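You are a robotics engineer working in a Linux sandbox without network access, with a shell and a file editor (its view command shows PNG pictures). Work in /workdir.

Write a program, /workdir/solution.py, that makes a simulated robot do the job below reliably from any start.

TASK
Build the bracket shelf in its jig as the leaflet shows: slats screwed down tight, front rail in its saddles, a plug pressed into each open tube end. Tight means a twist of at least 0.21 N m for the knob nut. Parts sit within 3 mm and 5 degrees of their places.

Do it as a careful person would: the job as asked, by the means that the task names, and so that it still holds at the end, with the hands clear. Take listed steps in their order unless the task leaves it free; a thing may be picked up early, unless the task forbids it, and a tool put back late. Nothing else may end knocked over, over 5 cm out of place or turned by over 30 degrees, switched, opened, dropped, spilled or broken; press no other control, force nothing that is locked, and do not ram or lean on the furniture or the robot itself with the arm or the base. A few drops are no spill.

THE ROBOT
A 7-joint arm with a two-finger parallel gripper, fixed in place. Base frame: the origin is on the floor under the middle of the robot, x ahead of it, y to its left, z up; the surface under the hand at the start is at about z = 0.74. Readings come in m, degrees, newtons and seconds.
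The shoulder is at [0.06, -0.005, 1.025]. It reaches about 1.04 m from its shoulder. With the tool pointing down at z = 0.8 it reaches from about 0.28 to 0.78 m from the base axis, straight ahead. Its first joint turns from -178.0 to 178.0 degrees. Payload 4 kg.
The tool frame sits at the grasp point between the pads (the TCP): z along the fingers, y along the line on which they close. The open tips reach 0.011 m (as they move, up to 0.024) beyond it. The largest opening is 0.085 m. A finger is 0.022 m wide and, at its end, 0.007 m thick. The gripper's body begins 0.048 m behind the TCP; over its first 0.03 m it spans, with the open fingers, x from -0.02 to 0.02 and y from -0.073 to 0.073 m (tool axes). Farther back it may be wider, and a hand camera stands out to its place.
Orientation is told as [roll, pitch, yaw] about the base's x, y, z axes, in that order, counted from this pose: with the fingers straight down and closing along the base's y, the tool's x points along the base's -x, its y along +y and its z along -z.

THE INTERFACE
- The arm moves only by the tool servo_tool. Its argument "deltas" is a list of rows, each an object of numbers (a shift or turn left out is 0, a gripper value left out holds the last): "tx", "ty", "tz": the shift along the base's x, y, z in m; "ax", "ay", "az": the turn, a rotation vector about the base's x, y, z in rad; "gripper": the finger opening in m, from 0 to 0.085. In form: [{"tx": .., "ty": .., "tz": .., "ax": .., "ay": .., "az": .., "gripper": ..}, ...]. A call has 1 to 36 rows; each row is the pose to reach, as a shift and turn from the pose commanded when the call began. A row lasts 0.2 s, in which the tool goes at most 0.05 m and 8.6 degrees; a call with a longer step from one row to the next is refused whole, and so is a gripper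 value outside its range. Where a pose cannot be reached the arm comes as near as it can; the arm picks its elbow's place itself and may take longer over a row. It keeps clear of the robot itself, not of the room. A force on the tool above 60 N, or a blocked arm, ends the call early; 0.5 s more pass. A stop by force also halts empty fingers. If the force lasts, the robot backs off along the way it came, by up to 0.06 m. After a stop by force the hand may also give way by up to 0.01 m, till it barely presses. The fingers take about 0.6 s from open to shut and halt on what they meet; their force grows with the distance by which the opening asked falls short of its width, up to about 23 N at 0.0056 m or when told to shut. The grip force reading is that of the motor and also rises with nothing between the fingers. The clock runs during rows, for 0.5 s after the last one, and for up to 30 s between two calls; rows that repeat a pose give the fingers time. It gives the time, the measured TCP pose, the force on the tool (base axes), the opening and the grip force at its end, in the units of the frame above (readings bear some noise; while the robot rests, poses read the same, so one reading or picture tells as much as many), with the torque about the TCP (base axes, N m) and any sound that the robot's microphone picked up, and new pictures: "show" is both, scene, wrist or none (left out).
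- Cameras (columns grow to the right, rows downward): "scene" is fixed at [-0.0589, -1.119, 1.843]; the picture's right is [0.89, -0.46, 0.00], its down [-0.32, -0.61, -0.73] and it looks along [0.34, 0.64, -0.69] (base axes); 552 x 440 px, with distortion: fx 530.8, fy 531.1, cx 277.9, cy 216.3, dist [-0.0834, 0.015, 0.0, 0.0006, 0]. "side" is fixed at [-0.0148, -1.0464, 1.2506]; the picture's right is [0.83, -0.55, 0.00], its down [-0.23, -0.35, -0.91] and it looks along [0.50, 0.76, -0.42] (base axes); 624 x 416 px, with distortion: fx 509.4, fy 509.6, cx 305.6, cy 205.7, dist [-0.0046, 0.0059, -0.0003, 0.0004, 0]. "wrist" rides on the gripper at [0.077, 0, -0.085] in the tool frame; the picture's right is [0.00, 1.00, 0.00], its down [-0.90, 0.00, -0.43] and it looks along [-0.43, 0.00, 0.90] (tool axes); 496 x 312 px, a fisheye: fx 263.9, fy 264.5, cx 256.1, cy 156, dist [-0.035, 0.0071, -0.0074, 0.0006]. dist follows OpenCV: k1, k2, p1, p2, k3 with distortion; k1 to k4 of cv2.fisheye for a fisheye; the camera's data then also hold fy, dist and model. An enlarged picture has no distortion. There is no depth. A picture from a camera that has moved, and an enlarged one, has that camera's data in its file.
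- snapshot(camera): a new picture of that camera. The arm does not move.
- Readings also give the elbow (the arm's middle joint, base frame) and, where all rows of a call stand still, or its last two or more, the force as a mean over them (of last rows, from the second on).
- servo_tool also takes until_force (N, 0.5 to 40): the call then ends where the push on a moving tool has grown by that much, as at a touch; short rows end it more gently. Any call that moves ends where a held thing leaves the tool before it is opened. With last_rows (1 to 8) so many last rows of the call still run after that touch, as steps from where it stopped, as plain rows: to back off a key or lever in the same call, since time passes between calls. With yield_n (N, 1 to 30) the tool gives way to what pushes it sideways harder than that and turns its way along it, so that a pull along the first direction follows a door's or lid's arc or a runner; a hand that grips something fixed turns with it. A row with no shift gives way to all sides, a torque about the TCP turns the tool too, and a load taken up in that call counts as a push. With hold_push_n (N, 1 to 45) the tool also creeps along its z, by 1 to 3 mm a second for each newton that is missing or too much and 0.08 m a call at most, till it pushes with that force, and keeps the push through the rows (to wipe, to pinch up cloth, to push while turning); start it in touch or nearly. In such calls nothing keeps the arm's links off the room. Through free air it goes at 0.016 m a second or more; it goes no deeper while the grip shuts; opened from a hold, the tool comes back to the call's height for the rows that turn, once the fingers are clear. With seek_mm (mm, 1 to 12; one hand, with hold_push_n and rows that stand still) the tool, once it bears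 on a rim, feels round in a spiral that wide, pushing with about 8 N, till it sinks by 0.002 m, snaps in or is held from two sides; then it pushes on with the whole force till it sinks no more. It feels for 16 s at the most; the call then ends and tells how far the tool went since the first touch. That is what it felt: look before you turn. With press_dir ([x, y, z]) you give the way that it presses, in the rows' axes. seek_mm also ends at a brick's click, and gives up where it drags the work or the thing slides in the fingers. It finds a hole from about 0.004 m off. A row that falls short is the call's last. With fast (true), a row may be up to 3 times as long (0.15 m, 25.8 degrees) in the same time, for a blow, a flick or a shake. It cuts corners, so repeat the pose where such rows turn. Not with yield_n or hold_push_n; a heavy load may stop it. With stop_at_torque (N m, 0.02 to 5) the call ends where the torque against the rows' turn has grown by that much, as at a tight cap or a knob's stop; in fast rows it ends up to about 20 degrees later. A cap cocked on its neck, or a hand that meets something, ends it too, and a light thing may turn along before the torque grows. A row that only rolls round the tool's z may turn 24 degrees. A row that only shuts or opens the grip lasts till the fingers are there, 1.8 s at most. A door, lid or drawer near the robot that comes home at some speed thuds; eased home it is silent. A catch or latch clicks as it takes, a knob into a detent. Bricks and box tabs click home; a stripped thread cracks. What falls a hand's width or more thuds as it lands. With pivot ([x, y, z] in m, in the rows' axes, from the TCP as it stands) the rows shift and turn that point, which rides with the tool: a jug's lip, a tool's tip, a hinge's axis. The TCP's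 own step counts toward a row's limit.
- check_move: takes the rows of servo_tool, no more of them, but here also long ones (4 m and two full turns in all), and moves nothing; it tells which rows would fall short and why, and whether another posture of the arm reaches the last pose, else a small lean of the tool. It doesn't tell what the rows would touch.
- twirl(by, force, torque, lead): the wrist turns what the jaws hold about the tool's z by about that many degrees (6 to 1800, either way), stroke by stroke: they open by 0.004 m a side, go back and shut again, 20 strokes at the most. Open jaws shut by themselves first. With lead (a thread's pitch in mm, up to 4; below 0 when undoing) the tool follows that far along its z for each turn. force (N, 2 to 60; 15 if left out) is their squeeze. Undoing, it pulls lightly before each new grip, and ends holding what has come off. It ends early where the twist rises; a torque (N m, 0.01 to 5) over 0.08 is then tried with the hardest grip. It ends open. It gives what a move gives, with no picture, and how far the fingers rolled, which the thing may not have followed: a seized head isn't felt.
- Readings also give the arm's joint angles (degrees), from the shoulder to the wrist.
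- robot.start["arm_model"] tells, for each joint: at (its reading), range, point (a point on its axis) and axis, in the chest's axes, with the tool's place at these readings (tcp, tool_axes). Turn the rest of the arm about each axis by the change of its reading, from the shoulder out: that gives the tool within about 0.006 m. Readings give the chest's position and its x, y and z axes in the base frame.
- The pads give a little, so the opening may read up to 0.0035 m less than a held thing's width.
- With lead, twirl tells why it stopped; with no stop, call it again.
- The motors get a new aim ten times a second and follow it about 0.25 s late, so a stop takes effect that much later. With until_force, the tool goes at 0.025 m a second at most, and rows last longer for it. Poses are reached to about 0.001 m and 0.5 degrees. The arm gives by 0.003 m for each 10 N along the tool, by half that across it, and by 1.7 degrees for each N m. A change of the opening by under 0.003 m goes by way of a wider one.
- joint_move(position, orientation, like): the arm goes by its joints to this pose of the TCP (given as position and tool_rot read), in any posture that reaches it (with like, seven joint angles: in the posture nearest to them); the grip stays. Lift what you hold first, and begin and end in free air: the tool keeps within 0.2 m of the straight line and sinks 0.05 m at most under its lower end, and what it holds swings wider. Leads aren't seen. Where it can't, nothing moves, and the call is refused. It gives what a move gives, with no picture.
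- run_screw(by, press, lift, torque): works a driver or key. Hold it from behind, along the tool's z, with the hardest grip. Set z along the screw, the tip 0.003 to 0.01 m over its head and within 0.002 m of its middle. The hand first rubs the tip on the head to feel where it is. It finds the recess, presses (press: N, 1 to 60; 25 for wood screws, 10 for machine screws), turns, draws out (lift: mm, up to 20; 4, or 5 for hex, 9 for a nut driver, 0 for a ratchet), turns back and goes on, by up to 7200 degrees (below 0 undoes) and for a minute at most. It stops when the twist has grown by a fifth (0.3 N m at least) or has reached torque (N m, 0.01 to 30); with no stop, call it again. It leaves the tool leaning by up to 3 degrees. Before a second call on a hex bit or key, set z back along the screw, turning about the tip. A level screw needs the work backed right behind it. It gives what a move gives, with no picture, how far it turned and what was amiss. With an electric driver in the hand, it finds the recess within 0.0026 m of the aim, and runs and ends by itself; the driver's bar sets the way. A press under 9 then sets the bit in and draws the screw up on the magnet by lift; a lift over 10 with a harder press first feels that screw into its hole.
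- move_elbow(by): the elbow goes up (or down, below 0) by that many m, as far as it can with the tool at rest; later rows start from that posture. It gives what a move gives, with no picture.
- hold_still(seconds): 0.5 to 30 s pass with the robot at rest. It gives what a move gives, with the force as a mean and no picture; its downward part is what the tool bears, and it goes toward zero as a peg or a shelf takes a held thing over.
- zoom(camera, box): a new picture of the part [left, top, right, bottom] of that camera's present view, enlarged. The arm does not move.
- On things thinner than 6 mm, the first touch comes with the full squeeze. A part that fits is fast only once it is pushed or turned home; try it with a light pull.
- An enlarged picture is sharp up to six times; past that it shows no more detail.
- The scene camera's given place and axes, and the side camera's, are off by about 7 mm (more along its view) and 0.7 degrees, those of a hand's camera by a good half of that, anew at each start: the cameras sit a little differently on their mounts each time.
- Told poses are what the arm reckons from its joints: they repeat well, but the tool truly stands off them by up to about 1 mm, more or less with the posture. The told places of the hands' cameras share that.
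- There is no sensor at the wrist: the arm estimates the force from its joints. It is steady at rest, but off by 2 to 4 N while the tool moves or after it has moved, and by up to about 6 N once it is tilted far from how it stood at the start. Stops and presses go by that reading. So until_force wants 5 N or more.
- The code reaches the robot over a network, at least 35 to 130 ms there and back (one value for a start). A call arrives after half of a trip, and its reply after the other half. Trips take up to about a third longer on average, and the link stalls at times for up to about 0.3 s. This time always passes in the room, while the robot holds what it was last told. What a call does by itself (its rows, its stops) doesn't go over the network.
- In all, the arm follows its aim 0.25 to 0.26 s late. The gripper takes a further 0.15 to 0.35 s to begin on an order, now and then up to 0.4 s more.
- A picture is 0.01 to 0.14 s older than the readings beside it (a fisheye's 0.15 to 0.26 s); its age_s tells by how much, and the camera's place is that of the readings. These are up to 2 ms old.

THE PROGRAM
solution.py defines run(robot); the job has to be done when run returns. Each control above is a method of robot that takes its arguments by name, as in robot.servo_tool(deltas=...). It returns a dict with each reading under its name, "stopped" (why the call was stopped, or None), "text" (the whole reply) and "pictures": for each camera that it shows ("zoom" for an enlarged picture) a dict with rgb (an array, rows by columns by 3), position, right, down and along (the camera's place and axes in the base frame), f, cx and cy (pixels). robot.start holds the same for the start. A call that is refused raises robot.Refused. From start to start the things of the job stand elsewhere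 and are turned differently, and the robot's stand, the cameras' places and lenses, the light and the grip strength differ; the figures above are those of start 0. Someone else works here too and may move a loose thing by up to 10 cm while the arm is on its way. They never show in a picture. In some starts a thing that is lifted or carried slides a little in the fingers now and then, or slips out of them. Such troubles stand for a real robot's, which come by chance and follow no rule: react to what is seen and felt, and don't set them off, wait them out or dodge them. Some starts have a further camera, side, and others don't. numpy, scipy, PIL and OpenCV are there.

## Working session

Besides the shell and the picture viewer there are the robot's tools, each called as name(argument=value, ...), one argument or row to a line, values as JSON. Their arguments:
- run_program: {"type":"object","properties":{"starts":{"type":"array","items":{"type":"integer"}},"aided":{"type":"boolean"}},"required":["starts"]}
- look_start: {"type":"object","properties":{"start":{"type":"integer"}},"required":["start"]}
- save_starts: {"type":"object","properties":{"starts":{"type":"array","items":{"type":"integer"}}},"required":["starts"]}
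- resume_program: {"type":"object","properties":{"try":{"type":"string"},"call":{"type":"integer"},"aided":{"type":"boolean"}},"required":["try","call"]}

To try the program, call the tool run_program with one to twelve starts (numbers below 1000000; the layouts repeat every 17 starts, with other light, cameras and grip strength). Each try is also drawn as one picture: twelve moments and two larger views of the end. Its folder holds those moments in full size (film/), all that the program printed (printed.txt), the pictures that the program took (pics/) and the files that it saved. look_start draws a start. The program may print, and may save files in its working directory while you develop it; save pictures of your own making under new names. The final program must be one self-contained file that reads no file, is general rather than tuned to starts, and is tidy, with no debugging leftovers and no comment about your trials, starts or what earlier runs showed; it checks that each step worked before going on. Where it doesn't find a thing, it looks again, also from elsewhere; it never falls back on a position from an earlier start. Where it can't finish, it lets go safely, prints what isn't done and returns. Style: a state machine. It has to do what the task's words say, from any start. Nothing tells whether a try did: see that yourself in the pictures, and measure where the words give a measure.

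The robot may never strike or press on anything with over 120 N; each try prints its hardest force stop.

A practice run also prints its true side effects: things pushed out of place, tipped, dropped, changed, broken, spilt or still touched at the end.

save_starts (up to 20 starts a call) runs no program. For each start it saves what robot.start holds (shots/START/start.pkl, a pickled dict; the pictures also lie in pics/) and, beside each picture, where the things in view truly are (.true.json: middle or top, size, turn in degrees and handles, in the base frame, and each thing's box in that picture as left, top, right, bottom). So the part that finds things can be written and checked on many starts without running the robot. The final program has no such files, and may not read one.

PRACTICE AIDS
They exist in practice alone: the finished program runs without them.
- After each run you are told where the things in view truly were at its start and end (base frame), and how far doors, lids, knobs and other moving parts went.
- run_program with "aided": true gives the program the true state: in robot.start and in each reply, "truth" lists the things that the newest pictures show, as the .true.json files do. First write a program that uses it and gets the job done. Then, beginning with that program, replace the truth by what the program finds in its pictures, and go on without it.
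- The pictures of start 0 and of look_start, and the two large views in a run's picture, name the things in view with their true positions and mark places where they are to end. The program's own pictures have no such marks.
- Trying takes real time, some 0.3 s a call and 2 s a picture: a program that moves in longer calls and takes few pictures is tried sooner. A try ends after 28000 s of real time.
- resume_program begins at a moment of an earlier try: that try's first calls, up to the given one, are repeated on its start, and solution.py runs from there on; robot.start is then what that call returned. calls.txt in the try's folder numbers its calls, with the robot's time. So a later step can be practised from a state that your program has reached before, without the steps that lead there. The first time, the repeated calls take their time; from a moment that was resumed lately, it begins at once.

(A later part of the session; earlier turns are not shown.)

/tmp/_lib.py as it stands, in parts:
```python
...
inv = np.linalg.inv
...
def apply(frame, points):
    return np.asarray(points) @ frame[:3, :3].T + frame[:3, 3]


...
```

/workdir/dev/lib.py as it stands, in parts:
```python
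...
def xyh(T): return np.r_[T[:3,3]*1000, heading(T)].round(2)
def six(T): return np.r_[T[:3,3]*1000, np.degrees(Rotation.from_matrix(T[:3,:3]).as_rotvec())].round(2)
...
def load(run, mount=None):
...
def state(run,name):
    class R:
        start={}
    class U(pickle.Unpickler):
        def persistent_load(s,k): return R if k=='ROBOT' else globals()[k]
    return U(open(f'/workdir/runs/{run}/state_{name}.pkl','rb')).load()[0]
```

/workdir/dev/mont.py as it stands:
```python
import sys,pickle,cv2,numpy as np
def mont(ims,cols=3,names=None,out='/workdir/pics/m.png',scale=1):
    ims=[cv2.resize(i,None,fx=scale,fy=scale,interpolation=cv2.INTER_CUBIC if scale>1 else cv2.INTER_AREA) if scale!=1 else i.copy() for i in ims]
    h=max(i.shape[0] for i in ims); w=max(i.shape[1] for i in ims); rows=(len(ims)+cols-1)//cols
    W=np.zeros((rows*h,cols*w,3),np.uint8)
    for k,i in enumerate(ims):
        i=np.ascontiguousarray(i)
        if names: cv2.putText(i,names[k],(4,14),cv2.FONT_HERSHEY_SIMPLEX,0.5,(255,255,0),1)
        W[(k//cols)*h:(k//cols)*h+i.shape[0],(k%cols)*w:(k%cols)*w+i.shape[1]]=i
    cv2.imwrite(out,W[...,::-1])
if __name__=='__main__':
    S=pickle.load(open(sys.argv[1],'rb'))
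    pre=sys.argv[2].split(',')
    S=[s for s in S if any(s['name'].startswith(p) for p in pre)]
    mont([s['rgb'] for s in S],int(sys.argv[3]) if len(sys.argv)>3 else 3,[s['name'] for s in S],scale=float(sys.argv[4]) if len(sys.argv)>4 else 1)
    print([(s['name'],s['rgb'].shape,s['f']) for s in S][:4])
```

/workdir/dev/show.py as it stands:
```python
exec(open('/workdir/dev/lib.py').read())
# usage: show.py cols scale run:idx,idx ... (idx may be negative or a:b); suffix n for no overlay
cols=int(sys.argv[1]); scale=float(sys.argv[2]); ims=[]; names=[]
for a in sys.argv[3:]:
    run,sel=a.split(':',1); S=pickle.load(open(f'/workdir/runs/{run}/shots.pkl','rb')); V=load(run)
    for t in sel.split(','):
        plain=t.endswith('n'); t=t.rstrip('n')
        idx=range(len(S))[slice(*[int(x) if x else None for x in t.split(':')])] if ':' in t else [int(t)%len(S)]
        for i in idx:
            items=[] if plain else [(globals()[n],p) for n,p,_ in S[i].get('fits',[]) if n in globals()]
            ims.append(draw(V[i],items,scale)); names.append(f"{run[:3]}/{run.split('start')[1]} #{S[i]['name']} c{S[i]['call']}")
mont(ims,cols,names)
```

run_program(
  starts=[53,55,57,58],
)

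```text
start 53: the program ran to its end; ended at 3217 s after 1866 calls; force stops 0; side effects: none; picture: runs/044_start53/film.png
truly, at the start (base frame, m): shelf bracket middle [0.127, -0.634, 0.752], turned 135.0 degrees; shelf bracket middle [-0.008, -0.657, 0.752], turned -52.0 degrees; pine slat middle [0.416, -0.188, 0.747], turned -39.0 degrees; pine slat middle [0.55, -0.169, 0.747], turned -46.0 degrees; front rail middle [0.604, -0.084, 0.752], turned -44.0 degrees; knob nut middle [0.128, -0.343, 0.75], turned 138.0 degrees; knob nut middle [0.036, -0.435, 0.75], turned 53.0 degrees; knob nut middle [0.119, -0.284, 0.75], turned 131.0 degrees; knob nut middle [0.069, -0.729, 0.75], turned -127.0 degrees; tube plug middle [0.611, 0.062, 0.758], turned -135.0 degrees; tube plug middle [0.571, 0.023, 0.758], turned -135.0 degrees; tube plug middle [0.653, 0.02, 0.758], turned -135.0 degrees; tube plug middle [0.614, -0.02, 0.758], turned -135.0 degrees; tube plug middle [0.696, -0.023, 0.758], turned -135.0 degrees; tube plug middle [0.656, -0.062, 0.758], turned -135.0 degrees
truly, at the end (base frame, m): shelf bracket middle [0.364, -0.281, 0.866], turned -135.0 degrees; shelf bracket middle [0.208, -0.437, 0.866], turned -135.0 degrees; pine slat middle [0.327, -0.4, 0.959], turned 45.0 degrees; pine slat middle [0.268, -0.341, 0.959], turned -135.0 degrees; front rail middle [0.221, -0.294, 0.964], turned -135.0 degrees; knob nut middle [0.346, -0.263, 0.983], turned 154.0 degrees; knob nut middle [0.404, -0.322, 0.983], turned 135.0 degrees; knob nut middle [0.249, -0.477, 0.983], turned 82.0 degrees; knob nut middle [0.19, -0.418, 0.983], turned 82.0 degrees; tube plug middle [0.443, -0.361, 0.951], turned 134.0 degrees;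 tube plug middle [0.73, -0.378, 0.752], turned 47.0 degrees; tube plug middle [0.287, -0.516, 0.951], turned 135.0 degrees; tube plug middle [0.319, -0.196, 0.964], turned 135.0 degrees; tube plug middle [0.121, -0.349, 0.939], turned 45.0 degrees; tube plug middle [0.276, -0.194, 0.939], turned 45.0 degrees
  put knob [-235.  -99.   -0.] -> [-115. -355.    0.] slant 15 call 47
  put knob [-282.  -65.   -0.] -> [ -35. -315.    0.] slant 0 call 74
DROP plug for plug in the left upright at [ -3. 212. 264.] share 0.79 call 164
plug in the left upright: the plug slipped out of the fingers
  (call 166 t 260.7 )
  hunt plug []
DROP plug for plug in the right upright at [ 31. 237. 198.] share 0.54 call 295
plug in the right upright: the plug slipped out of the fingers
  (call 297 t 478.7 )
  hunt plug []
DROP slat for back slat at [ -7.  80. 356.] share 0.82 call 537
back slat: the slat slipped out of the fingers
  (call 539 t 874.9 )
  hunt slat []
  hunt plug []
back slat: the fingers met something beside the slat
  (call 659 t 1096.9 )
  hunt slat [[-23.0, 349.0, 28.0, 0.1, -0.0, 1.0]]
  hunt plug [[46.0, 373.0, 14.0, -0.0, 0.0, -1.0]]
  put slat [-23. 350.  21.] -> [125. 205.   0.] slant 10 call 791
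DROP knob for back right knob nut at [-143. -302.   72.] share 0.21 call 874
back right knob nut: the knob slipped out of the fingers
  (call 876 t 1481.9 )
  hunt knob [[-157.0, -299.0, 15.0, -0.4, 0.8, 0.5]]
  hunt plug []
  put knob [-160. -310.    7.] -> [-155. -275.    0.] slant 16 call 1003
  put knob [  -5. -414.   -1.] -> [ -35. -395.    0.] slant 15 call 1067
DROP knob for front right knob nut at [-115. -164.  278.] share 0.81 call 1091
front right knob nut: the knob slipped out of the fingers
  (call 1093 t 1878.1 )
  hunt knob [[-288.0, -173.0, 10.0, 0.0, -0.1, -1.0]]
  hunt plug []
  drag knob True [-21. -77.   0.] slant 0 call 1214
  put knob [-246. -240.   21.] -> [-235. -275.   14.] slant 27 call 1245
  put knob [-228. -276.    6.] -> [-235. -275.    0.] slant 19 call 1271
DROP rail for front rail at [ 17. 362.  77.] share 0.18 call 1311
front rail: the rail slipped out of the fingers
  (call 1313 t 2308.6 )
  hunt rail [[-71.0, 355.0, 14.0, 0.0, 0.1, 1.0]]
  hunt plug []
  put plug [ 46. 372.  12.] -> [ 45. 285.  12.] slant 44 call 1467
plug in the rail's right end: no plug is in sight
  (call 1547 t 2716.9 )
  hunt plug []
plug in the rail's right end: no plug is in sight
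  (call 1647 t 2882.1 )
  hunt plug []
plug in the rail's right end: no plug is in sight
  (call 1748 t 3041.8 )
  hunt plug []
plug in the rail's right end: no plug is in sight
  (call 1851 t 3206.4 )
GIVE UP plug in the rail's right end
end: calls 1860 cpu 582 wall 3257

start 55: the program ran to its end; ended at 350 s after 231 calls; force stops 0; side effects: none; picture: runs/044_start55/film.png
truly, at the start (base frame, m): shelf bracket middle [0.162, -0.613, 0.752], turned 140.0 degrees; shelf bracket middle [0.042, -0.637, 0.752], turned -50.0 degrees; pine slat middle [0.561, -0.266, 0.747], turned -41.0 degrees; pine slat middle [0.622, -0.208, 0.747], turned -44.0 degrees; front rail middle [0.704, -0.136, 0.752], turned -37.0 degrees; knob nut middle [0.119, -0.402, 0.75], turned -74.0 degrees; knob nut middle [0.138, -0.638, 0.75], turned -142.0 degrees; knob nut middle [0.031, -0.654, 0.75], turned -145.0 degrees; knob nut middle [0.096, -0.538, 0.75], turned -112.0 degrees; tube plug middle [0.682, 0.062, 0.758], turned -135.0 degrees; tube plug middle [0.642, 0.022, 0.758], turned -135.0 degrees; tube plug middle [0.724, 0.02, 0.758], turned -135.0 degrees; tube plug middle [0.684, -0.02, 0.758], turned -135.0 degrees; tube plug middle [0.766, -0.023, 0.758], turned -135.0 degrees; tube plug middle [0.727, -0.062, 0.758], turned -135.0 degrees
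truly, at the end (base frame, m): shelf bracket middle [0.136, -0.597, 0.752], turned 139.0 degrees; shelf bracket middle [0.042, -0.637, 0.752], turned -50.0 degrees; pine slat middle [0.561, -0.266, 0.747], turned -41.0 degrees; pine slat middle [0.622, -0.208, 0.747], turned -44.0 degrees; front rail middle [0.704, -0.136, 0.752], turned -37.0 degrees; knob nut middle [0.119, -0.402, 0.75], turned -74.0 degrees; knob nut middle [0.138, -0.638, 0.75], turned -142.0 degrees; knob nut middle [0.031, -0.654, 0.75], turned -145.0 degrees; knob nut middle [0.096, -0.538, 0.75], turned -112.0 degrees; tube plug middle [0.682, 0.062, 0.758], turned -135.0 degrees; tube plug middle [0.642, 0.022, 0.758], turned -135.0 degrees; tube plug middle [0.724, 0.02, 0.758], turned -135.0 degrees; tube plug middle [0.684, -0.02, 0.758], turned -135.0 degrees; tube plug middle [0.766, -0.023, 0.758], turned -135.0 degrees; tube plug middle [0.727, -0.062, 0.758], turned -135.0 degrees; shelf leaflet middle [0.341, -0.841, 0.873], turned -132.0 degrees
left bracket: the fingers met something beside the bracket
  (call 37 t 55.6 )
left bracket: the fingers met something beside the bracket
  (call 102 t 152.4 )
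left bracket: the fingers met something beside the bracket
  (call 166 t 249.7 )
left bracket: the fingers met something beside the bracket
  (call 230 t 348.1 )
GIVE UP left bracket
not done: left bracket
not done: right bracket
not done: plug in the left upright
not done: plug in the right upright
not done: plug in the left arm
not done: plug in the right arm
not done: back slat
not done: front slat
not done: back left knob nut
not done: back right knob nut
not done: front left knob nut
not done: front right knob nut
not done: front rail
not done: plug in the rail's left end
not done: plug in the rail's right end
end: calls 231 cpu 16 wall 344

start 57: the program ran to its end; ended at 924 s after 462 calls; force stops 0; side effects: shelf bracket0 is still touched; picture: runs/044_start57/film.png
truly, at the start (base frame, m): shelf bracket middle [0.432, -0.376, 0.752], turned 179.0 degrees; shelf bracket middle [0.398, -0.476, 0.752], turned 60.0 degrees; pine slat middle [0.398, 0.178, 0.747], turned 0.0 degrees; pine slat middle [0.458, 0.277, 0.747], turned -3.0 degrees; front rail middle [0.447, 0.343, 0.752], turned 1.0 degrees; knob nut middle [0.378, -0.401, 0.75], turned -78.0 degrees; knob nut middle [0.452, -0.369, 0.75], turned -59.0 degrees; knob nut middle [0.389, -0.492, 0.75], turned -62.0 degrees; knob nut middle [0.243, -0.296, 0.75], turned 139.0 degrees; tube plug middle [0.338, 0.476, 0.758], turned -90.0 degrees; tube plug middle [0.338, 0.42, 0.758], turned -90.0 degrees; tube plug middle [0.398, 0.476, 0.758], turned -90.0 degrees; tube plug middle [0.398, 0.42, 0.758], turned -90.0 degrees; tube plug middle [0.458, 0.476, 0.758], turned -90.0 degrees; tube plug middle [0.458, 0.42, 0.758], turned -90.0 degrees
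truly, at the end (base frame, m): shelf bracket middle [0.31, -0.022, 0.765], turned -94.0 degrees; shelf bracket middle [0.403, -0.478, 0.752], turned 43.0 degrees; pine slat middle [0.398, 0.178, 0.747], turned 0.0 degrees; pine slat middle [0.458, 0.277, 0.747], turned -3.0 degrees; front rail middle [0.447, 0.343, 0.752], turned 1.0 degrees; knob nut middle [0.378, -0.401, 0.75], turned -78.0 degrees; knob nut middle [0.452, -0.369, 0.75], turned -59.0 degrees; knob nut middle [0.389, -0.492, 0.75], turned -62.0 degrees; knob nut middle [0.243, -0.296, 0.75], turned 139.0 degrees; tube plug middle [0.338, 0.476, 0.758], turned -90.0 degrees; tube plug middle [0.338, 0.42, 0.758], turned -90.0 degrees; tube plug middle [0.398, 0.476, 0.758], turned -90.0 degrees; tube plug middle [0.398, 0.42, 0.758], turned -90.0 degrees; tube plug middle [0.458, 0.476, 0.758], turned -90.0 degrees; tube plug middle [0.458, 0.42, 0.758], turned -90.0 degrees
DROP bracket for left bracket at [-93.  49. 266.] share 0.6 call 58
left bracket: the bracket slipped out of the fingers
  (call 60 t 89.5 )
  hunt bracket []
left bracket: the bracket slipped out of the fingers
  (call 173 t 335.6 )
  hunt bracket [[-120.0, -436.0, 11.0, -0.0, -1.0, 0.0]]
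left bracket: the bracket slipped out of the fingers
  (call 323 t 666.6 )
  hunt bracket [[-118.0, -439.0, 10.0, 0.0, -1.0, 0.0], [-199.0, 43.0, 77.0, 0.7, 0.0, 0.7]]
  drag bracket True [-20. -35.   0.] slant 19 call 416
  drag bracket True [-35. -20.   0.] slant 0 call 440
left bracket: the bracket is not where it was left
  (call 451 t 917.9 )
GIVE UP left bracket
not done: left bracket
not done: right bracket
not done: plug in the left upright
not done: plug in the right upright
not done: plug in the left arm
not done: plug in the right arm
not done: back slat
not done: front slat
not done: back left knob nut
not done: back right knob nut
not done: front left knob nut
not done: front right knob nut
not done: front rail
not done: plug in the rail's left end
not done: plug in the rail's right end
end: calls 453 cpu 127 wall 1078

start 58: the program ran to its end; ended at 898 s after 512 calls; force stops 0; side effects: none; picture: runs/044_start58/film.png
truly, at the start (base frame, m): shelf bracket middle [0.104, -0.647, 0.752], turned 133.0 degrees; shelf bracket middle [0.057, -0.71, 0.752], turned -48.0 degrees; pine slat middle [0.468, -0.244, 0.747], turned 139.0 degrees; pine slat middle [0.533, -0.177, 0.747], turned -40.0 degrees; front rail middle [0.64, -0.174, 0.752], turned -45.0 degrees; knob nut middle [0.06, -0.455, 0.75], turned -70.0 degrees; knob nut middle [0.128, -0.372, 0.75], turned 69.0 degrees; knob nut middle [0.056, -0.641, 0.75], turned -108.0 degrees; knob nut middle [0.079, -0.706, 0.75], turned -160.0 degrees; tube plug middle [0.646, 0.027, 0.758], turned -135.0 degrees; tube plug middle [0.607, -0.013, 0.758], turned -135.0 degrees; tube plug middle [0.689, -0.016, 0.758], turned -135.0 degrees; tube plug middle [0.649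, -0.055, 0.758], turned -135.0 degrees; tube plug middle [0.731, -0.058, 0.758], turned -135.0 degrees; tube plug middle [0.692, -0.098, 0.758], turned -135.0 degrees
truly, at the end (base frame, m): 
DROP knob for left bracket at [ -65. -138.  235.] share 0.42 call 43
left bracket: the knob slipped out of the fingers
  (call 45 t 68.4 )
  hunt knob [[-84.0, -188.0, 11.0, -0.0, 0.0, -1.0]]
  put knob [ -83. -189.   21.] -> [ -83. -189.   21.] slant 30 call 137
left bracket: the bracket slipped out of the fingers
  (call 180 t 293.3 )
  hunt bracket [[-197.0, -112.0, 126.0, -0.0, -0.0, 1.0]]
  put knob [ -83. -186.   22.] -> [ -83. -186.   22.] slant 30 call 265
  put bracket [ -86. -113.   13.] -> [ -86. -113.   13.] slant 61 call 292
  put bracket [ -85. -112.   13.] -> [ -85. -112.   13.] slant 60 call 321
  put bracket [ -85. -112.   13.] -> [ -85. -112.   13.] slant 60 call 350
  put bracket [ -85. -113.   13.] -> [ -85. -113.   13.] slant 60 call 380
  put bracket [ -86. -113.   13.] -> [ -86. -113.   13.] slant 61 call 409
  put bracket [ -85. -114.   13.] -> [ -85. -114.   13.] slant 60 call 439
  put bracket [ -85. -114.   13.] -> [ -85. -114.   13.] slant 60 call 468
  put bracket [ -84. -114.   13.] -> [ -84. -114.   13.] slant 60 call 497
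not done: left bracket
not done: right bracket
not done: plug in the left upright
not done: plug in the right upright
not done: plug in the left arm
not done: plug in the right arm
not done: back slat
not done: front slat
not done: back left knob nut
not done: back right knob nut
not done: front left knob nut
not done: front right knob nut
not done: front rail
not done: plug in the rail's left end
not done: plug in the rail's right end
end: calls 510 cpu 92 wall 888
```

```bash
cd /workdir; cut -c1-200 runs/044_start55/log.txt | grep -B7 "== RECOVER" | head -20; python3 - <<'E'
exec(open('/workdir/dev/lib.py').read())
S=pickle.load(open('runs/044_start55/shots.pkl','rb'))
print([(i,s['name'],s['call']) for i,s in enumerate(S) if s['call'] in (35,36,37,100,101,102,164,165) or 's' in s['name']])
job=state('044_start55','r102'); J=inv(job.bench.jig.place)
for p in job.bench.parts: print(p.kind.name,(p.middle*1000).round(),six(J@p.place))
E
```

```text
  [32] servo 1  t=47.9 p=[421.0 -381.1 1031.9] F=[-1.1 -1.6 0.0] w=45.2 
  [33] joint   t=50.5 p=[234.4 -575.0 865.6] F=[-0.9 -0.2 -0.5] w=45.2 
  [34] servo 1  t=52.0 p=[234.5 -575.1 865.6] F=[-1.0 -0.3 -0.3] w=45.2 
  fit BRACKET [-0.44 -0.    0.13 -0.    0.   -0.03] 0.81
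  share bracket 1 0.92
  [36] servo 3  t=53.3 p=[233.4 -574.3 800.8] F=[-0.2 -0.8 -0.2] w=45.2 
  [37] servo 8 {'until_force': 10} t=55.6 p=[233.7 -574.3 776.6] F=[-0.8 -0.2 -0.2] w=45.2 stopped in row 8: the force on the tool changed by as much as was asked; the commanded pose now lies on the r
== RECOVER
--
  [97] servo 1  t=145.7 p=[119.5 -758.9 1098.6] F=[0.0 -1.9 -1.9] w=45.2 
  [98] joint   t=148.2 p=[228.7 -573.5 865.1] F=[0.4 -1.6 0.1] w=45.2 
  [99] servo 1  t=149.0 p=[228.7 -573.6 865.0] F=[0.2 -1.8 -0.1] w=45.2 
  fit BRACKET [ 0.74  0.16 -0.32  0.    0.   -0.04] 0.41
  share bracket 1 0.41
  [101] servo 3  t=150.3 p=[229.2 -575.0 799.6] F=[-0.2 -0.5 0.0] w=45.2 
  [102] servo 7 {'until_force': 10} t=152.4 p=[228.8 -575.0 776.6] F=[-1.1 0.0 1.1] w=45.2 stopped in row 7: the force on the tool changed by as much as was asked; the commanded pose now lies on the r
== RECOVER
--
  [161] servo 1  t=242.9 p=[119.8 -759.4 1098.3] F=[-1.4 -2.0 -1.8] w=45.2 
  [162] joint   t=245.5 p=[228.5 -573.6 864.7] F=[-0.1 -0.6 -0.1] w=45.2 
[(9, '9', 35), (10, '10s', 40), (26, '26', 100), (27, '27s', 104), (43, '43', 164), (44, '44s', 168)]
bracket [ -11. -628.  752.] [-250.24 -305.77   12.15   -0.05 -127.26  127.26]
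bracket [ 199. -623.  751.] [  54.6  -414.81   11.23  -89.79   -7.15    7.15]
slat [ 622. -209.  747.] [-30.99 294.39   0.15  -0.     0.     0.68]
slat [ 560. -267.  747.] [-33.5  210.14   0.28  -0.     0.     4.43]
rail [ 705. -136.  751.] [-23.76 404.49  -1.05  -0.     0.     8.4 ]
knob [ 137. -638.  750.] [ -69.5  -352.09   -0.33   -0.      0.     28.84]
knob [ 119. -402.  750.] [-249.34 -198.18   -0.24   -0.      0.     25.56]
knob [  30. -654.  750.] [-134.06 -439.28   -0.03   -0.      0.     27.02]
knob [  95. -538.  750.] [-170.29 -311.23   -0.15   -0.      0.    -11.37]
plug [682.  62. 758.] [-180.05  528.49   20.35   -0.      0.      0.57]
plug [643.  22. 758.] [-180.29  472.63   20.23   -0.      0.      0.21]
plug [728. -63. 758.] [-59.53 472.44  20.34  -0.     0.     0.63]
plug [685. -21. 758.] [-119.69  472.36   20.37   -0.      0.      0.25]
plug [767. -24. 758.] [-59.51 528.5   20.4   -0.     0.     0.16]
plug [725.  19. 758.] [-119.72  528.42   20.27   -0.      0.      0.07]
```

```bash
cd /workdir; python3 dev/show.py 3 0.9 044_start55:9,10n,26,43,26n,44n; cut -c1-200 runs/044_start55/log.txt | grep "share\|IDENT" | head -20
```

```text
  share bracket 3 0.78
  share bracket 3 0.8
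  share slat 3 1.0
  share slat 3 0.99
  share rail 3 0.85
  share knob 3 1.0
  share knob 3 0.97
  share knob 3 1.0
  share knob 3 0.97
  share plug 3 0.68
  share plug 3 0.67
  share plug 3 0.82
  share plug 3 0.77
  share plug 3 0.77
  share plug 3 0.8
  share bracket 1 0.92
  share bracket 3 0.8
  share bracket 3 0.46
  share slat 3 1.0
  share slat 3 1.0
```

View /workdir/pics/m.png

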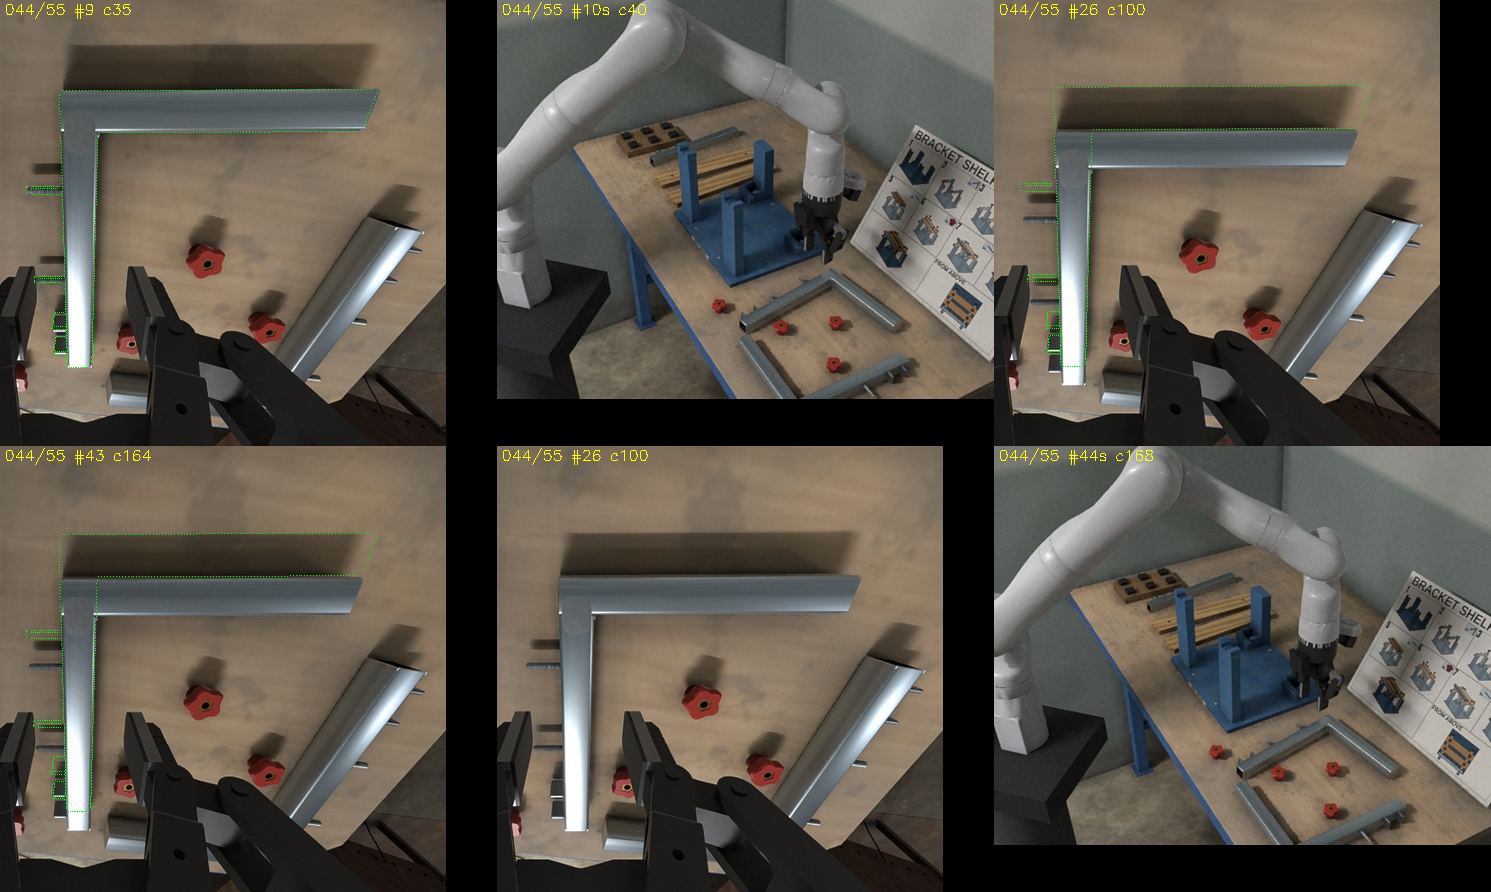

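```bash
cd /workdir; cat src/d_vision.py
```

```text
# ---------------------------------------------------------------- seeing

OPPONENTS = np.array([[1 / 3, 1 / 3, 1 / 3], [1.5, -1.5, 0], [0, 1.5, -1.5]], np.float32)
BRIGHTER, WARMER, LESS_RED = np.array([1, 0, 0.0]), np.array([0, 0.7, 0.7]), np.array([0.3, -0.9, 0.3])


class View:
    """A picture with the place of its camera, and the hand that shows in it."""

    def __init__(self, picture, camera, hand=None):
        self.picture, self.camera, self.hand = picture, camera, hand
        self.rgb = cv2.GaussianBlur(picture["rgb"].astype(np.float32), (0, 0), 0.7)
        self.colours = self.rgb @ OPPONENTS.T
        self.focal = np.array([picture["f"], picture.get("fy", picture["f"])])

    def pixels(self, points, camera=None):
        local = apply(inv(self.camera if camera is None else camera), points)
        flat = local[..., :2] / np.maximum(local[..., 2:], 1e-3)
        radius = np.maximum(norm(flat, axis=-1, keepdims=True), 1e-9)
        if self.picture.get("model") == "fisheye":
            angle = np.minimum(np.arctan(radius), 1.3)
            flat = flat / radius * angle * np.polyval([*self.picture["dist"][::-1], 1], angle ** 2)
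        elif "dist" in self.picture:
            flat = flat * np.polyval([*self.picture["dist"][1::-1], 1], np.minimum(radius, 1) ** 2)
        return flat * self.focal + [self.picture["cx"], self.picture["cy"]]

    def shows(self, points, things=()):
        """Whether points are in the picture and not behind the hand or one of the things."""
        pixels = self.pixels(points)
        shown = (pixels > 3).all(axis=1) & (pixels < np.array(self.rgb.shape[1::-1]) - 4).all(axis=1)
        for thing in filter(None, (self.hand, *things)):
            shown[shown] = ~thing.hides(points[shown], self.camera[:3, 3])
        return shown

    def silhouette(self, things, spacing=0.04, margin=0):
        """The pixels that the things cover, with a margin."""
        mask = np.zeros(self.rgb.shape[:2], np.uint8)
        for thing in things:
            for piece in thing.shape.pieces(spacing):
                pixels = np.clip(self.pixels(apply(thing.place, piece)), -9999, 9999)
                cv2.fillConvexPoly(mask, cv2.convexHull((16 * pixels).astype(np.int32)), 1, shift=4)
        return cv2.dilate(mask, np.ones((2 * margin + 1,) * 2)) > 0

    @staticmethod
    def sample(image, pixels):
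        return cv2.remap(image, pixels.astype(np.float32), None, cv2.INTER_LINEAR, borderMode=cv2.BORDER_REPLICATE)

    def edges_near(self, pixels, normals, reach, tones):
        """How far along its normal each pixel's best edge lies, and how strong that is.

        A tone is the change of colour expected across the edge; with a zero tone any change counts.
        """
        steps = np.arange(-int(reach) - 2, int(reach) + 2.1, 0.5)
        line = pixels[:, None] + steps[:, None] * normals[:, None]
        along = normals[:, None, ::-1] * [-1, 1]
        profile = np.mean([self.sample(self.colours, line + k * along) for k in range(-2, 3)], axis=0)
        change, steps = profile[:, 2:] - profile[:, :-2], steps[1:-1]
        slope = np.where(tones.any(axis=1)[:, None], np.einsum("nsc,nc->ns", change, tones), norm(change, axis=2))
        middle = slope[:, 1:-1]
        peaks = np.where((middle >= slope[:, 2:]) & (middle > slope[:, :-2]), np.maximum(middle, 0), 0)
        best = (peaks * np.exp(-0.5 * (steps[1:-1] / reach) ** 2)).argmax(axis=1)
        rows = np.arange(len(pixels))
        before, peak, after = slope[rows, best], slope[rows, best + 1], slope[rows, best + 2]
        fraction = np.clip(0.25 * (before - after) / np.minimum(before - 2 * peak + after, -1e-6), -0.25, 0.25)
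        return steps[best + 1] + fraction, peaks[rows, best]


class Match:
    """The edges of a shape at a place, paired with the edges found near them in one view."""

    def __init__(self, view, shape, place, reach, tone, things):
        eye = apply(inv(place), view.camera[:3, 3])
        edges = shape.edges
        point, n1, n2, radius, hole = edges[:, :3], edges[:, 3:6], edges[:, 6:9], edges[:, 9:10], edges[:, 10] > 0
        way = (eye - point) / norm(eye - point, axis=1)[:, None]
        face1, face2 = (n1 * way).sum(axis=1)[:, None], (n2 * way).sum(axis=1)[:, None]
        outline = ((face1 > 0) != (face2 > 0))[:, 0]
        normal = np.where(outline[:, None], n1 * np.abs(face2) + n2 * np.abs(face1), n1 + n2)
        normal /= norm(normal, axis=1)[:, None]
        contour = point + radius * (normal - n1 - n2)
        seen = np.where(hole, face1[:, 0] > 0.2, np.maximum(face1, face2)[:, 0] > 0)
        seen[seen] = ~shape.hides((point + 0.3 * MM * (n1 + n2))[seen], eye)
        seen[seen] = view.shows(apply(place, contour[seen]), things)

        self.view, self.points, self.count = view, contour[seen], int(seen.sum())
        if not self.count:
            return
        n1, n2, hole, outline = n1[seen], n2[seen], hole[seen], outline[seen]
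        pixels = view.pixels(apply(place, self.points))
        along = view.pixels(apply(place, self.points + MM * np.cross(n1, n2))) - pixels
        outward = view.pixels(apply(place, self.points + MM * np.where(hole[:, None], n2, normal[seen]))) - pixels
        self.normals = along[:, ::-1] * [-1, 1] / np.maximum(norm(along, axis=1), 1e-6)[:, None]
        self.normals *= np.where((self.normals * outward).sum(axis=1) < 0, -1, 1)[:, None]
        self.scale = view.focal[0] / np.median(norm(eye - self.points, axis=1))
        tones = np.where(hole[:, None], -BRIGHTER, outline[:, None] * tone)
        offsets, strength = view.edges_near(pixels, self.normals, max(2.0, reach * self.scale), tones)
        self.found = pixels + offsets[:, None] * self.normals
        self.importance = np.where(hole, 2.0, np.where(outline, 1.0, 0.3))
        self.clear = np.clip((strength - 1.5) / 5, 0, 1)

    def misses(self, place, camera=None):
        return ((self.view.pixels(apply(place, self.points), camera) - self.found) * self.normals).sum(axis=1)


def fit_edges(views, shape, place, doubt, reaches, tone=np.zeros(3), things=(), axes=None, mount_doubt=None):
    """Moves a shape from a guessed place onto its edges in the views.

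    doubt is how far the guess may be off along and about the given axes or its own (mm, degrees);
    reaches are how far (mm) edges are sought, round by round. With mount_doubt the cameras are also
    corrected, all alike. Gives the place, the share of edges that agree, and that correction.
    """
    spread = np.r_[doubt, np.zeros(6) if mount_doubt is None else mount_doubt] * np.tile(np.repeat([MM, np.pi / 180], 3), 2)
    free = np.flatnonzero(spread)
    told, axes = [view.camera for view in views], place if axes is None else axes

    def unpack(values):
        motion = np.zeros(12)
        motion[free] = values * spread[free]
        return axes @ screw(motion[:6]) @ inv(axes) @ place, screw(motion[6:])

    def misses(values):
        moved, mount = unpack(values)
        return np.concatenate([match.misses(moved, camera @ mount) for match, camera in matches])

    values = np.zeros(len(free))
    for reach in reaches:
        moved, mount = unpack(values)
        for view, camera in zip(views, told):
            view.camera = camera @ mount
        matches = [(Match(view, shape, moved, reach * MM, tone, things), camera) for view, camera in zip(views, told)]
        matches = [pair for pair in matches if pair[0].count > 10]
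        if not matches:
            return place, 0.0, np.eye(4)
        importance, clear, scale = (np.concatenate([np.broadcast_to(getattr(match, name), match.count) for match, _ in matches])
                                    for name in ("importance", "clear", "scale"))
        softness = np.maximum(0.6, reach * MM * scale / 4)
        slope = np.array([misses(values + 0.01 * step) - misses(values) for step in np.eye(len(free))]).reshape(len(free), len(clear)).T / 0.01
        for _ in range(6):
            miss = misses(values)
            weight = 0.1 * importance * clear / (softness ** 2 + miss ** 2)
            values = values - np.linalg.solve(slope.T * weight @ slope + np.eye(len(free)), slope.T @ (weight * miss) + values)
    agree = np.abs(misses(values)) < 0.8 + 0.5 * MM * scale
    moved, mount = unpack(values)
    for view, camera in zip(views, told):
        view.camera = camera @ mount
    return moved, (importance * clear * agree).sum() / importance.sum(), mount


def ramp(values, low, high):
    """-1 at low and +1 at high."""
    return np.clip(2 * (values - low) / (high - low) - 1, -1, 1)


def tints(rgb):
    """Brightness, redness and yellowness on log scales."""
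    logs = np.log(rgb + 8)
    return np.stack([logs.mean(axis=-1), logs[..., 0] - logs[..., 1], logs[..., 1] - logs[..., 2]], axis=-1)


class Plan:
    """Views laid together into a map of tints, seen from above, at a height over a frame's floor."""

    def __init__(self, views, frame, area, height, cell, things=()):
        self.frame, self.cell = frame, cell
        self.xs, self.ys = np.arange(area[0], area[1], cell), np.arange(area[2], area[3], cell)
        points = apply(frame, np.stack(np.meshgrid(self.xs, self.ys, height, indexing="ij"), axis=-1).reshape(-1, 3))
        size = len(self.xs), len(self.ys)
        total, weights = np.zeros((*size, 3)), np.zeros((*size, 1))
        for view in views:
            weight = view.shows(points, things) / (norm(points[:, :2] - view.camera[:2, 3], axis=1) + 0.1) ** 6
            total += weight.reshape(weights.shape) * tints(view.sample(view.rgb, view.pixels(points).reshape(*size, 2)))
            weights += weight.reshape(weights.shape)
        self.seen, self.tints = weights[..., 0] > 0, total / np.maximum(weights, 1e-9)

    def search(self, cue, shape, rest, turns, band=0.006):
        """The likeliest places of a shape that lies as rest says, with their scores, best first.

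        cue tells from a tint how much it is the shape's (-1 to 1). A score is near 1 where the
        shape's footprint is filled with that tint and the tint ends there.
        """
        corners = apply(rest, shape.corners)
        size = int((norm(corners[:, :2], axis=1).max() + 2 * band) / self.cell) + 1
        steps, levels = np.arange(-size, size + 1) * self.cell, np.linspace(*np.percentile(corners[:, 2], [0, 100]), 7)
        distance = shape.distance(apply(inv(rest), np.stack(np.meshgrid(steps, steps, levels, indexing="ij"), axis=-1))).min(axis=2)
        inside, outside = distance <= 1e-6, (distance > band) & (distance < 2 * band)
        kernel = (0.6 * inside / inside.sum() - 0.4 * outside / outside.sum()).astype(np.float32)
        evidence = (self.seen * cue(self.tints)).astype(np.float32)
        scores, angles = np.full(evidence.shape, -np.inf), np.zeros(evidence.shape)
        for angle in turns:
            turned = cv2.warpAffine(kernel, cv2.getRotationMatrix2D((size, size), float(angle), 1), kernel.shape)
            score = cv2.filter2D(evidence, -1, turned, borderType=cv2.BORDER_CONSTANT)
            angles[score > scores], scores = angle, np.maximum(scores, score)
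        peaks = np.argwhere((scores >= cv2.dilate(scores, np.ones((9, 9)))) & (scores > 0.2))
        found = [(scores[i, j], self.frame @ shift(self.xs[i], self.ys[j]) @ turn("z", angles[i, j]) @ rest) for i, j in peaks]
        return sorted(found, key=lambda pair: -pair[0])[:40]


def cover(view, evidence, shape, place):
    """Slides and turns a shape on its plane until its silhouette takes in the most evidence; gives that sum and the place."""
    def taken_in(trial):
        return evidence[view.silhouette([Thing(shape, trial)], spacing=1)].sum()

    best, middle = (taken_in(place), place), shape.corners.mean(axis=0)
    for size in np.repeat([4, 2, 1, 0.5], 3):
        steps = [screw(size * np.array([4 * MM * x, 4 * MM * y, 0, 0, 0, 0.025 * spin]))
                 for x, y, spin in itertools.product((-1, 0, 1), repeat=3)]
        best = max(((taken_in(trial), trial) for trial in (best[1] @ about(middle, step) for step in steps)),
                   key=lambda pair: pair[0])
    return best


def support(views, evidences, points, things):
    """How well the views' evidence (for or against, pixel by pixel) bears out that a part is at each of some points."""
    found = np.array([map_coordinates(evidence, view.pixels(points).T[::-1], order=1) for view, evidence in zip(views, evidences)])
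    likely = (found > 0).sum(axis=0) >= min(2, len(views) - 1)
    for view, row in zip(views, found):
        row[likely] *= view.shows(points[likely], things)
    inside = np.zeros(len(points))
    for thing in things:
        inside[likely] += thing.distance(points[likely]) < -2 * MM
    return np.where(likely, found.sum(axis=0) / (np.abs(found).sum(axis=0) + 1) - 0.3 * inside, np.clip(found.min(axis=0), -0.3, 0))


class Hull:
    """A block of space, with the support for a part being at each point of it."""

    def __init__(self, views, evidences, frame, low, high, cell, things):
        self.frame, self.low, self.cell = frame, np.asarray(low), cell
        self.grid = np.stack(np.meshgrid(*map(np.arange, low, high, [cell] * 3), indexing="ij"), axis=-1)
        slabs = np.array_split(apply(frame, self.grid.reshape(-1, 3)), 10)
        self.values = np.concatenate([support(views, evidences, slab, things) for slab in slabs]).reshape(self.grid.shape[:3])
        self.random = np.random.default_rng(0)

    def clear(self, thing):
        """Takes the space round a thing out of the search."""
        self.values[thing.distance(apply(self.frame, self.grid)) < 0.012] = -0.3

    def scores(self, core, middles, turns):
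        cells = (core @ turns.transpose(0, 2, 1) + middles[:, None] - self.low) / self.cell
        return map_coordinates(self.values, cells.reshape(-1, 3).T, order=1, cval=-1).reshape(len(middles), -1).mean(axis=1)

    def score(self, core, place):
        """The mean support for the core points of a shape at a place."""
        local = inv(self.frame) @ place
        return self.scores(core, local[None, :3, 3], local[None, :3, :3])[0]

    def search(self, core, count, trials=1500):
        """So many differing places, however turned, at which the core points are best supported; with their scores, best first."""
        centre, random = core.mean(axis=0), self.random
        core = core - centre
        size = norm(core, axis=1).max()
        levers = [norm(np.delete(core, axis, 1), axis=1).max() for axis in range(3)]
        seeds = self.grid.reshape(-1, 3)[np.argsort(self.values, axis=None)[-trials:]]
        turns = Rotation.random(trials, random_state=random).as_matrix()
        middles, scores = seeds - 0.8 * np.einsum("nij,nj->ni", turns, random.choice(core, trials)), np.full(trials, -np.inf)
        for number, reach in enumerate(np.geomspace(0.4 * size, 0.25 * self.cell, 90)):
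            if number % 15 == 14:
                kept = np.resize(np.argsort(-scores)[:len(scores) // 2], int(0.75 * len(scores)))
                middles, turns, scores = middles[kept], turns[kept], scores[kept]
            moves = random.normal(0, reach, (len(scores), 6)) * (random.random((len(scores), 6)) < 0.4)
            pivots = random.choice(core, len(scores))
            tried_turns = turns @ Rotation.from_rotvec(moves[:, 3:] / levers).as_matrix()
            tried_middles = middles + np.einsum("nij,nj->ni", turns, moves[:, :3] + pivots) - np.einsum("nij,nj->ni", tried_turns, pivots)
            tried = self.scores(core, tried_middles, tried_turns)
            better = tried > scores
            middles[better], turns[better], scores[better] = tried_middles[better], tried_turns[better], tried[better]
        found = []
        for index in np.argsort(-scores):
            place = self.frame @ pose(middles[index], turns[index]) @ pose(-centre)
            if len(found) < count and all(apart(place, other)[1] > 10 for _, other in found):
                found.append((scores[index], place))
        return found
```

```bash
cd /workdir; cat runs/04[0-4]_*/log.txt | python3 -c "
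import sys,re,collections,numpy as np
L=sys.stdin.read().split('\n'); D=collections.defaultdict(list); E=collections.defaultdict(list)
for a,b in zip(L,L[1:]):
    m=re.match(r'  share (\w+) (\d) ([\d.]+)',b)
    if m and m[2]=='1' and a.startswith('  fit'): D[m[1]].append((float(a.split()[-1]),float(m[3])))
    elif m: E[m[1]].append(float(m[3]))
for k,v in D.items():
    v=np.array(v); print(k,len(v),'agree',np.sort(v[:,0])[:10],np.median(v[:,0]),'share',np.sort(v[:,1])[:10],np.median(v[:,1]))
for k,v in E.items(): print(k,len(v),np.sort(v)[:25],np.median(v))
"
```

```text
knob 48 agree [0.6  0.69 0.71 0.76 0.76 0.76 0.76 0.76 0.77 0.77] 0.8 share [0.94 0.94 0.94 0.94 0.94 0.94 0.94 0.94 0.94 0.94] 0.96
bracket 58 agree [0.4  0.41 0.41 0.51 0.61 0.62 0.64 0.69 0.7  0.71] 0.845 share [0.41 0.41 0.42 0.8  0.8  0.8  0.81 0.81 0.81 0.81] 0.94
plug 80 agree [0.45 0.47 0.48 0.48 0.48 0.48 0.49 0.49 0.49 0.5 ] 0.61 share [0.3  0.3  0.52 0.83 0.83 0.83 0.84 0.84 0.85 0.85] 1.0
slat 16 agree [0.81 0.84 0.88 0.88 0.9  0.91 0.92 0.94 0.94 0.95] 0.94 share [0.45 0.53 0.53 0.59 0.61 0.65 0.69 0.71 0.75 1.  ] 0.73
rail 8 agree [0.65 0.84 0.91 0.91 0.93 0.98 0.98 0.99] 0.92 share [1. 1. 1. 1. 1. 1. 1. 1.] 1.0
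bracket 55 [0.45 0.46 0.47 0.76 0.77 0.77 0.78 0.78 0.78 0.78 0.79 0.79 0.79 0.8
 0.8  0.8  0.8  0.81 0.81 0.81 0.81 0.81 0.81 0.82 0.82] 0.83
slat 72 [0.8  0.83 0.84 0.95 0.95 0.95 0.96 0.96 0.96 0.97 0.97 0.97 0.97 0.97
 0.97 0.97 0.97 0.97 0.98 0.98 0.98 0.98 0.98 0.98 0.98] 0.99
rail 41 [0.72 0.85 0.86 0.86 0.86 0.86 0.86 0.86 0.87 0.87 0.87 0.88 0.89 0.89
 0.89 0.89 0.89 0.89 0.89 0.89 0.9  0.9  0.9  0.9  0.9 ] 0.9
knob 162 [0.9  0.92 0.92 0.92 0.93 0.93 0.94 0.94 0.94 0.95 0.95 0.96 0.96 0.96
 0.96 0.96 0.96 0.96 0.97 0.97 0.97 0.97 0.97 0.97 0.97] 0.99
plug 202 [0.35 0.44 0.49 0.49 0.49 0.5  0.51 0.52 0.54 0.54 0.54 0.55 0.56 0.56
 0.57 0.58 0.58 0.6  0.61 0.63 0.63 0.64 0.64 0.64 0.65] 0.8
```

```bash
cd /workdir; cut -c1-170 runs/044_start53/log.txt | grep "IDENT\|== RECOVER\|STATE r" | head -70; python3 - <<'E'
exec(open('/workdir/dev/lib.py').read())
job=state('044_start53','r166'); J=inv(job.bench.jig.place); print(xyh(job.bench.jig.place)); print(apply(J,[0.73,-0.378,0.752])*1000, apply(inv(J),[0.046,0.373,0.014])*1000, apply(inv(J),[-0.023,0.349,0.028])*1000)
E
```

```text
  IDENTIFY knob True from [  32. -609.  751.] to [  31. -609.  752.] up [ 0.06 -0.03  1.  ] shots 10 13
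== RECOVER
STATE r166 call 166 t 260.7
  IDENTIFY plug False from [ 437. -742.  754.] to [ 419. -736.  760.] up [-0.33 -0.69 -0.64] shots 42 44
  IDENTIFY plug False from [ 415. -711.  767.] to [ 413. -690.  766.] up [0.   0.26 0.97] shots 44 46
  IDENTIFY plug False from [ 454. -782.  751.] to [ 437. -777.  756.] up [-0.67 -0.67 -0.3 ] shots 46 48
  IDENTIFY plug False from [ 444. -733.  793.] to [ 419. -730.  779.] up [-0.08  0.98  0.19] shots 48 50
  IDENTIFY plug False from [ 441. -720.  828.] to [ 426. -712.  809.] up [-0.75 -0.65 -0.09] shots 50 52
  IDENTIFY plug False from [ 430. -813.  755.] to [ 430. -813.  755.] up [0.01 0.87 0.5 ] shots 52 53
== RECOVER
STATE r297 call 297 t 478.7
  IDENTIFY plug False from [ 436. -732.  755.] to [ 413. -730.  755.] up [-0.78 -0.63  0.01] shots 77 79
  IDENTIFY plug False from [ 409. -704.  756.] to [ 413. -694.  756.] up [-0.   -0.26  0.96] shots 79 81
  IDENTIFY plug False from [ 430. -720.  794.] to [ 427. -693.  791.] up [ 0.2  -0.25  0.95] shots 81 83
  IDENTIFY plug False from [ 462. -765.  758.] to [ 435. -764.  770.] up [-0.31  0.95  0.05] shots 83 85
  IDENTIFY plug False from [ 442. -759.  793.] to [ 422. -749.  777.] up [-0.87  0.07 -0.48] shots 85 87
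  IDENTIFY plug False from [ 413. -763.  752.] to [ 421. -740.  758.] up [-0.18 -0.46 -0.87] shots 87 89
== RECOVER
STATE r539 call 539 t 874.9
  IDENTIFY slat False from [672. -69. 765.] to [ 690. -105.  782.] up [0.12 0.09 0.99] shots 117 120
  IDENTIFY plug False from [ 453. -751.  761.] to [ 437. -733.  771.] up [ 0.3  -0.89  0.35] shots 120 122
  IDENTIFY plug False from [ 433. -721.  787.] to [ 410. -718.  776.] up [ 0.95 -0.08  0.32] shots 122 124
  IDENTIFY plug False from [ 412. -711.  752.] to [ 426. -706.  756.] up [ 0.33 -0.93 -0.15] shots 124 126
  IDENTIFY plug False from [ 454. -793.  755.] to [ 426. -778.  764.] up [ 0.65 -0.07  0.76] shots 126 128
  IDENTIFY plug False from [ 416. -763.  751.] to [ 419. -735.  763.] up [0.91 0.3  0.28] shots 128 130
  IDENTIFY plug False from [ 461. -850.  755.] to [ 489. -855.  754.] up [-0.29  0.12  0.95] shots 130 132
== RECOVER
STATE r659 call 659 t 1096.9
  IDENTIFY slat True from [ 600. -174.  769.] to [ 595. -177.  767.] up [ 0.08 -0.02  1.  ] shots 149 152
  IDENTIFY plug False from [ 440. -741.  751.] to [ 416. -740.  755.] up [ 0.92  0.34 -0.18] shots 152 154
  IDENTIFY plug False from [ 416. -709.  771.] to [ 425. -708.  754.] up [ 0.31 -0.95 -0.02] shots 154 156
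  IDENTIFY plug False from [ 469. -771.  755.] to [ 441. -770.  756.] up [-0.72 -0.69 -0.1 ] shots 156 158
  IDENTIFY plug False from [ 451. -739.  790.] to [ 421. -730.  772.] up [ 0.16 -0.94 -0.29] shots 158 160
  IDENTIFY plug True from [ 653. -209.  752.] to [ 661. -208.  753.] up [-0.04  0.01 -1.  ] shots 160 163
  IDENTIFY plug False from [ 437. -799.  752.] to [ 431. -789.  761.] up [ 0.17 -0.68  0.72] shots 163 165
  IDENTIFY slat True from [ 598. -384.  747.] to [ 598. -384.  748.] up [-0. -0.  1.] shots 166 169
== RECOVER
STATE r876 call 876 t 1481.9
  IDENTIFY knob True from [  41. -542.  754.] to [  41. -540.  756.] up [-0.42  0.76  0.5 ] shots 196 199
  IDENTIFY plug False from [ 451. -738.  769.] to [ 448. -737.  783.] up [-0.74  0.65  0.16] shots 199 201
  IDENTIFY plug False from [ 416. -720.  754.] to [ 406. -710.  755.] up [-0.14  0.93  0.34] shots 201 203
  IDENTIFY plug False from [ 427. -716.  794.] to [ 409. -707.  778.] up [-0.31  0.53  0.79] shots 203 205
  IDENTIFY plug False from [ 465. -776.  755.] to [ 435. -775.  758.] up [ 0.87  0.49 -0.06] shots 205 207
  IDENTIFY plug False from [ 417. -767.  752.] to [ 421. -747.  756.] up [-0.08 -0.44  0.89] shots 207 209
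  IDENTIFY plug False from [ 435. -806.  752.] to [ 430. -779.  754.] up [ 0.05 -0.95 -0.31] shots 209 211
  IDENTIFY knob True from [  60. -524.  751.] to [  58. -524.  751.] up [ 0.01 -0.04  1.  ] shots 212 215
  IDENTIFY knob True from [  60. -694.  751.] to [  59. -695.  750.] up [ 0.03 -0.01  1.  ] shots 220 223
== RECOVER
STATE r1093 call 1093 t 1878.1
  IDENTIFY knob True from [  39. -355.  753.] to [  38. -358.  751.] up [ 0.02 -0.06 -1.  ] shots 240 243
  IDENTIFY plug False from [ 413. -708.  757.] to [ 402. -692.  766.] up [ 0.83 -0.14 -0.53] shots 243 245
  IDENTIFY plug False from [ 445. -739.  753.] to [ 420. -737.  774.] up [-0.1  -0.99  0.12] shots 245 247
  IDENTIFY plug False from [ 431. -722.  793.] to [ 409. -725.  778.] up [-0.63  0.24  0.74] shots 247 249
  IDENTIFY plug False from [ 453. -782.  752.] to [ 427. -777.  760.] up [0.1  0.95 0.29] shots 249 251
  IDENTIFY plug False from [ 417. -767.  752.] to [ 419. -742.  755.] up [0.28 0.96 0.07] shots 251 253
  IDENTIFY plug False from [ 444. -767.  789.] to [ 417. -760.  775.] up [ 0.92 -0.27 -0.29] shots 253 255
  IDENTIFY knob True from [  18. -436.  751.] to [  19. -434.  751.] up [ 0.01  0.06 -1.  ] shots 255 258
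  IDENTIFY knob True from [  -5. -459.  754.] to [   1. -465.  754.] up [-0.71 -0.54  0.45] shots 259 262
  IDENTIFY knob True from [   4. -468.  751.] to [   1. -468.  751.] up [0.01 0.06 1.  ] shots 263 266
== RECOVER
STATE r1313 call 1313 t 2308.6
  IDENTIFY rail True from [ 566. -140.  756.] to [ 565. -139.  754.] up [0.   0.09 1.  ] shots 285 288
  IDENTIFY plug False from [ 435. -728.  752.] to [ 443. -738.  769.] up [-0.86  0.49 -0.14] shots 288 290
  IDENTIFY plug False from [ 457. -755.  765.] to [ 429. -758.  785.] up [-1.   -0.02  0.05] shots 290 292
  IDENTIFY plug False from [ 405. -695.  760.] to [ 418. -702.  756.] up [ 0.26 -0.84  0.48] shots 292 294
  IDENTIFY plug False from [ 429. -720.  793.] to [ 410. -714.  777.] up [-0.69 -0.3   0.66] shots 294 296
  IDENTIFY plug False from [ 418. -764.  752.] to [ 418. -738.  760.] up [ 0.3  -0.81  0.5 ] shots 296 298
  IDENTIFY plug False from [ 450. -800.  751.] to [ 435. -792.  756.] up [-0.34 -0.89  0.31] shots 298 300
  IDENTIFY plug True from [ 598. -269.  753.] to [ 597. -269.  753.] up [-0.   -0.97  0.23] shots 307 310
== RECOVER
[ 364.33 -439.88  740.24  -45.06]
[214.4737 302.5377  12.4154] [ 660.8837 -208.9687  753.4849] [ 595.1802 -177.0592  767.5499]
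```

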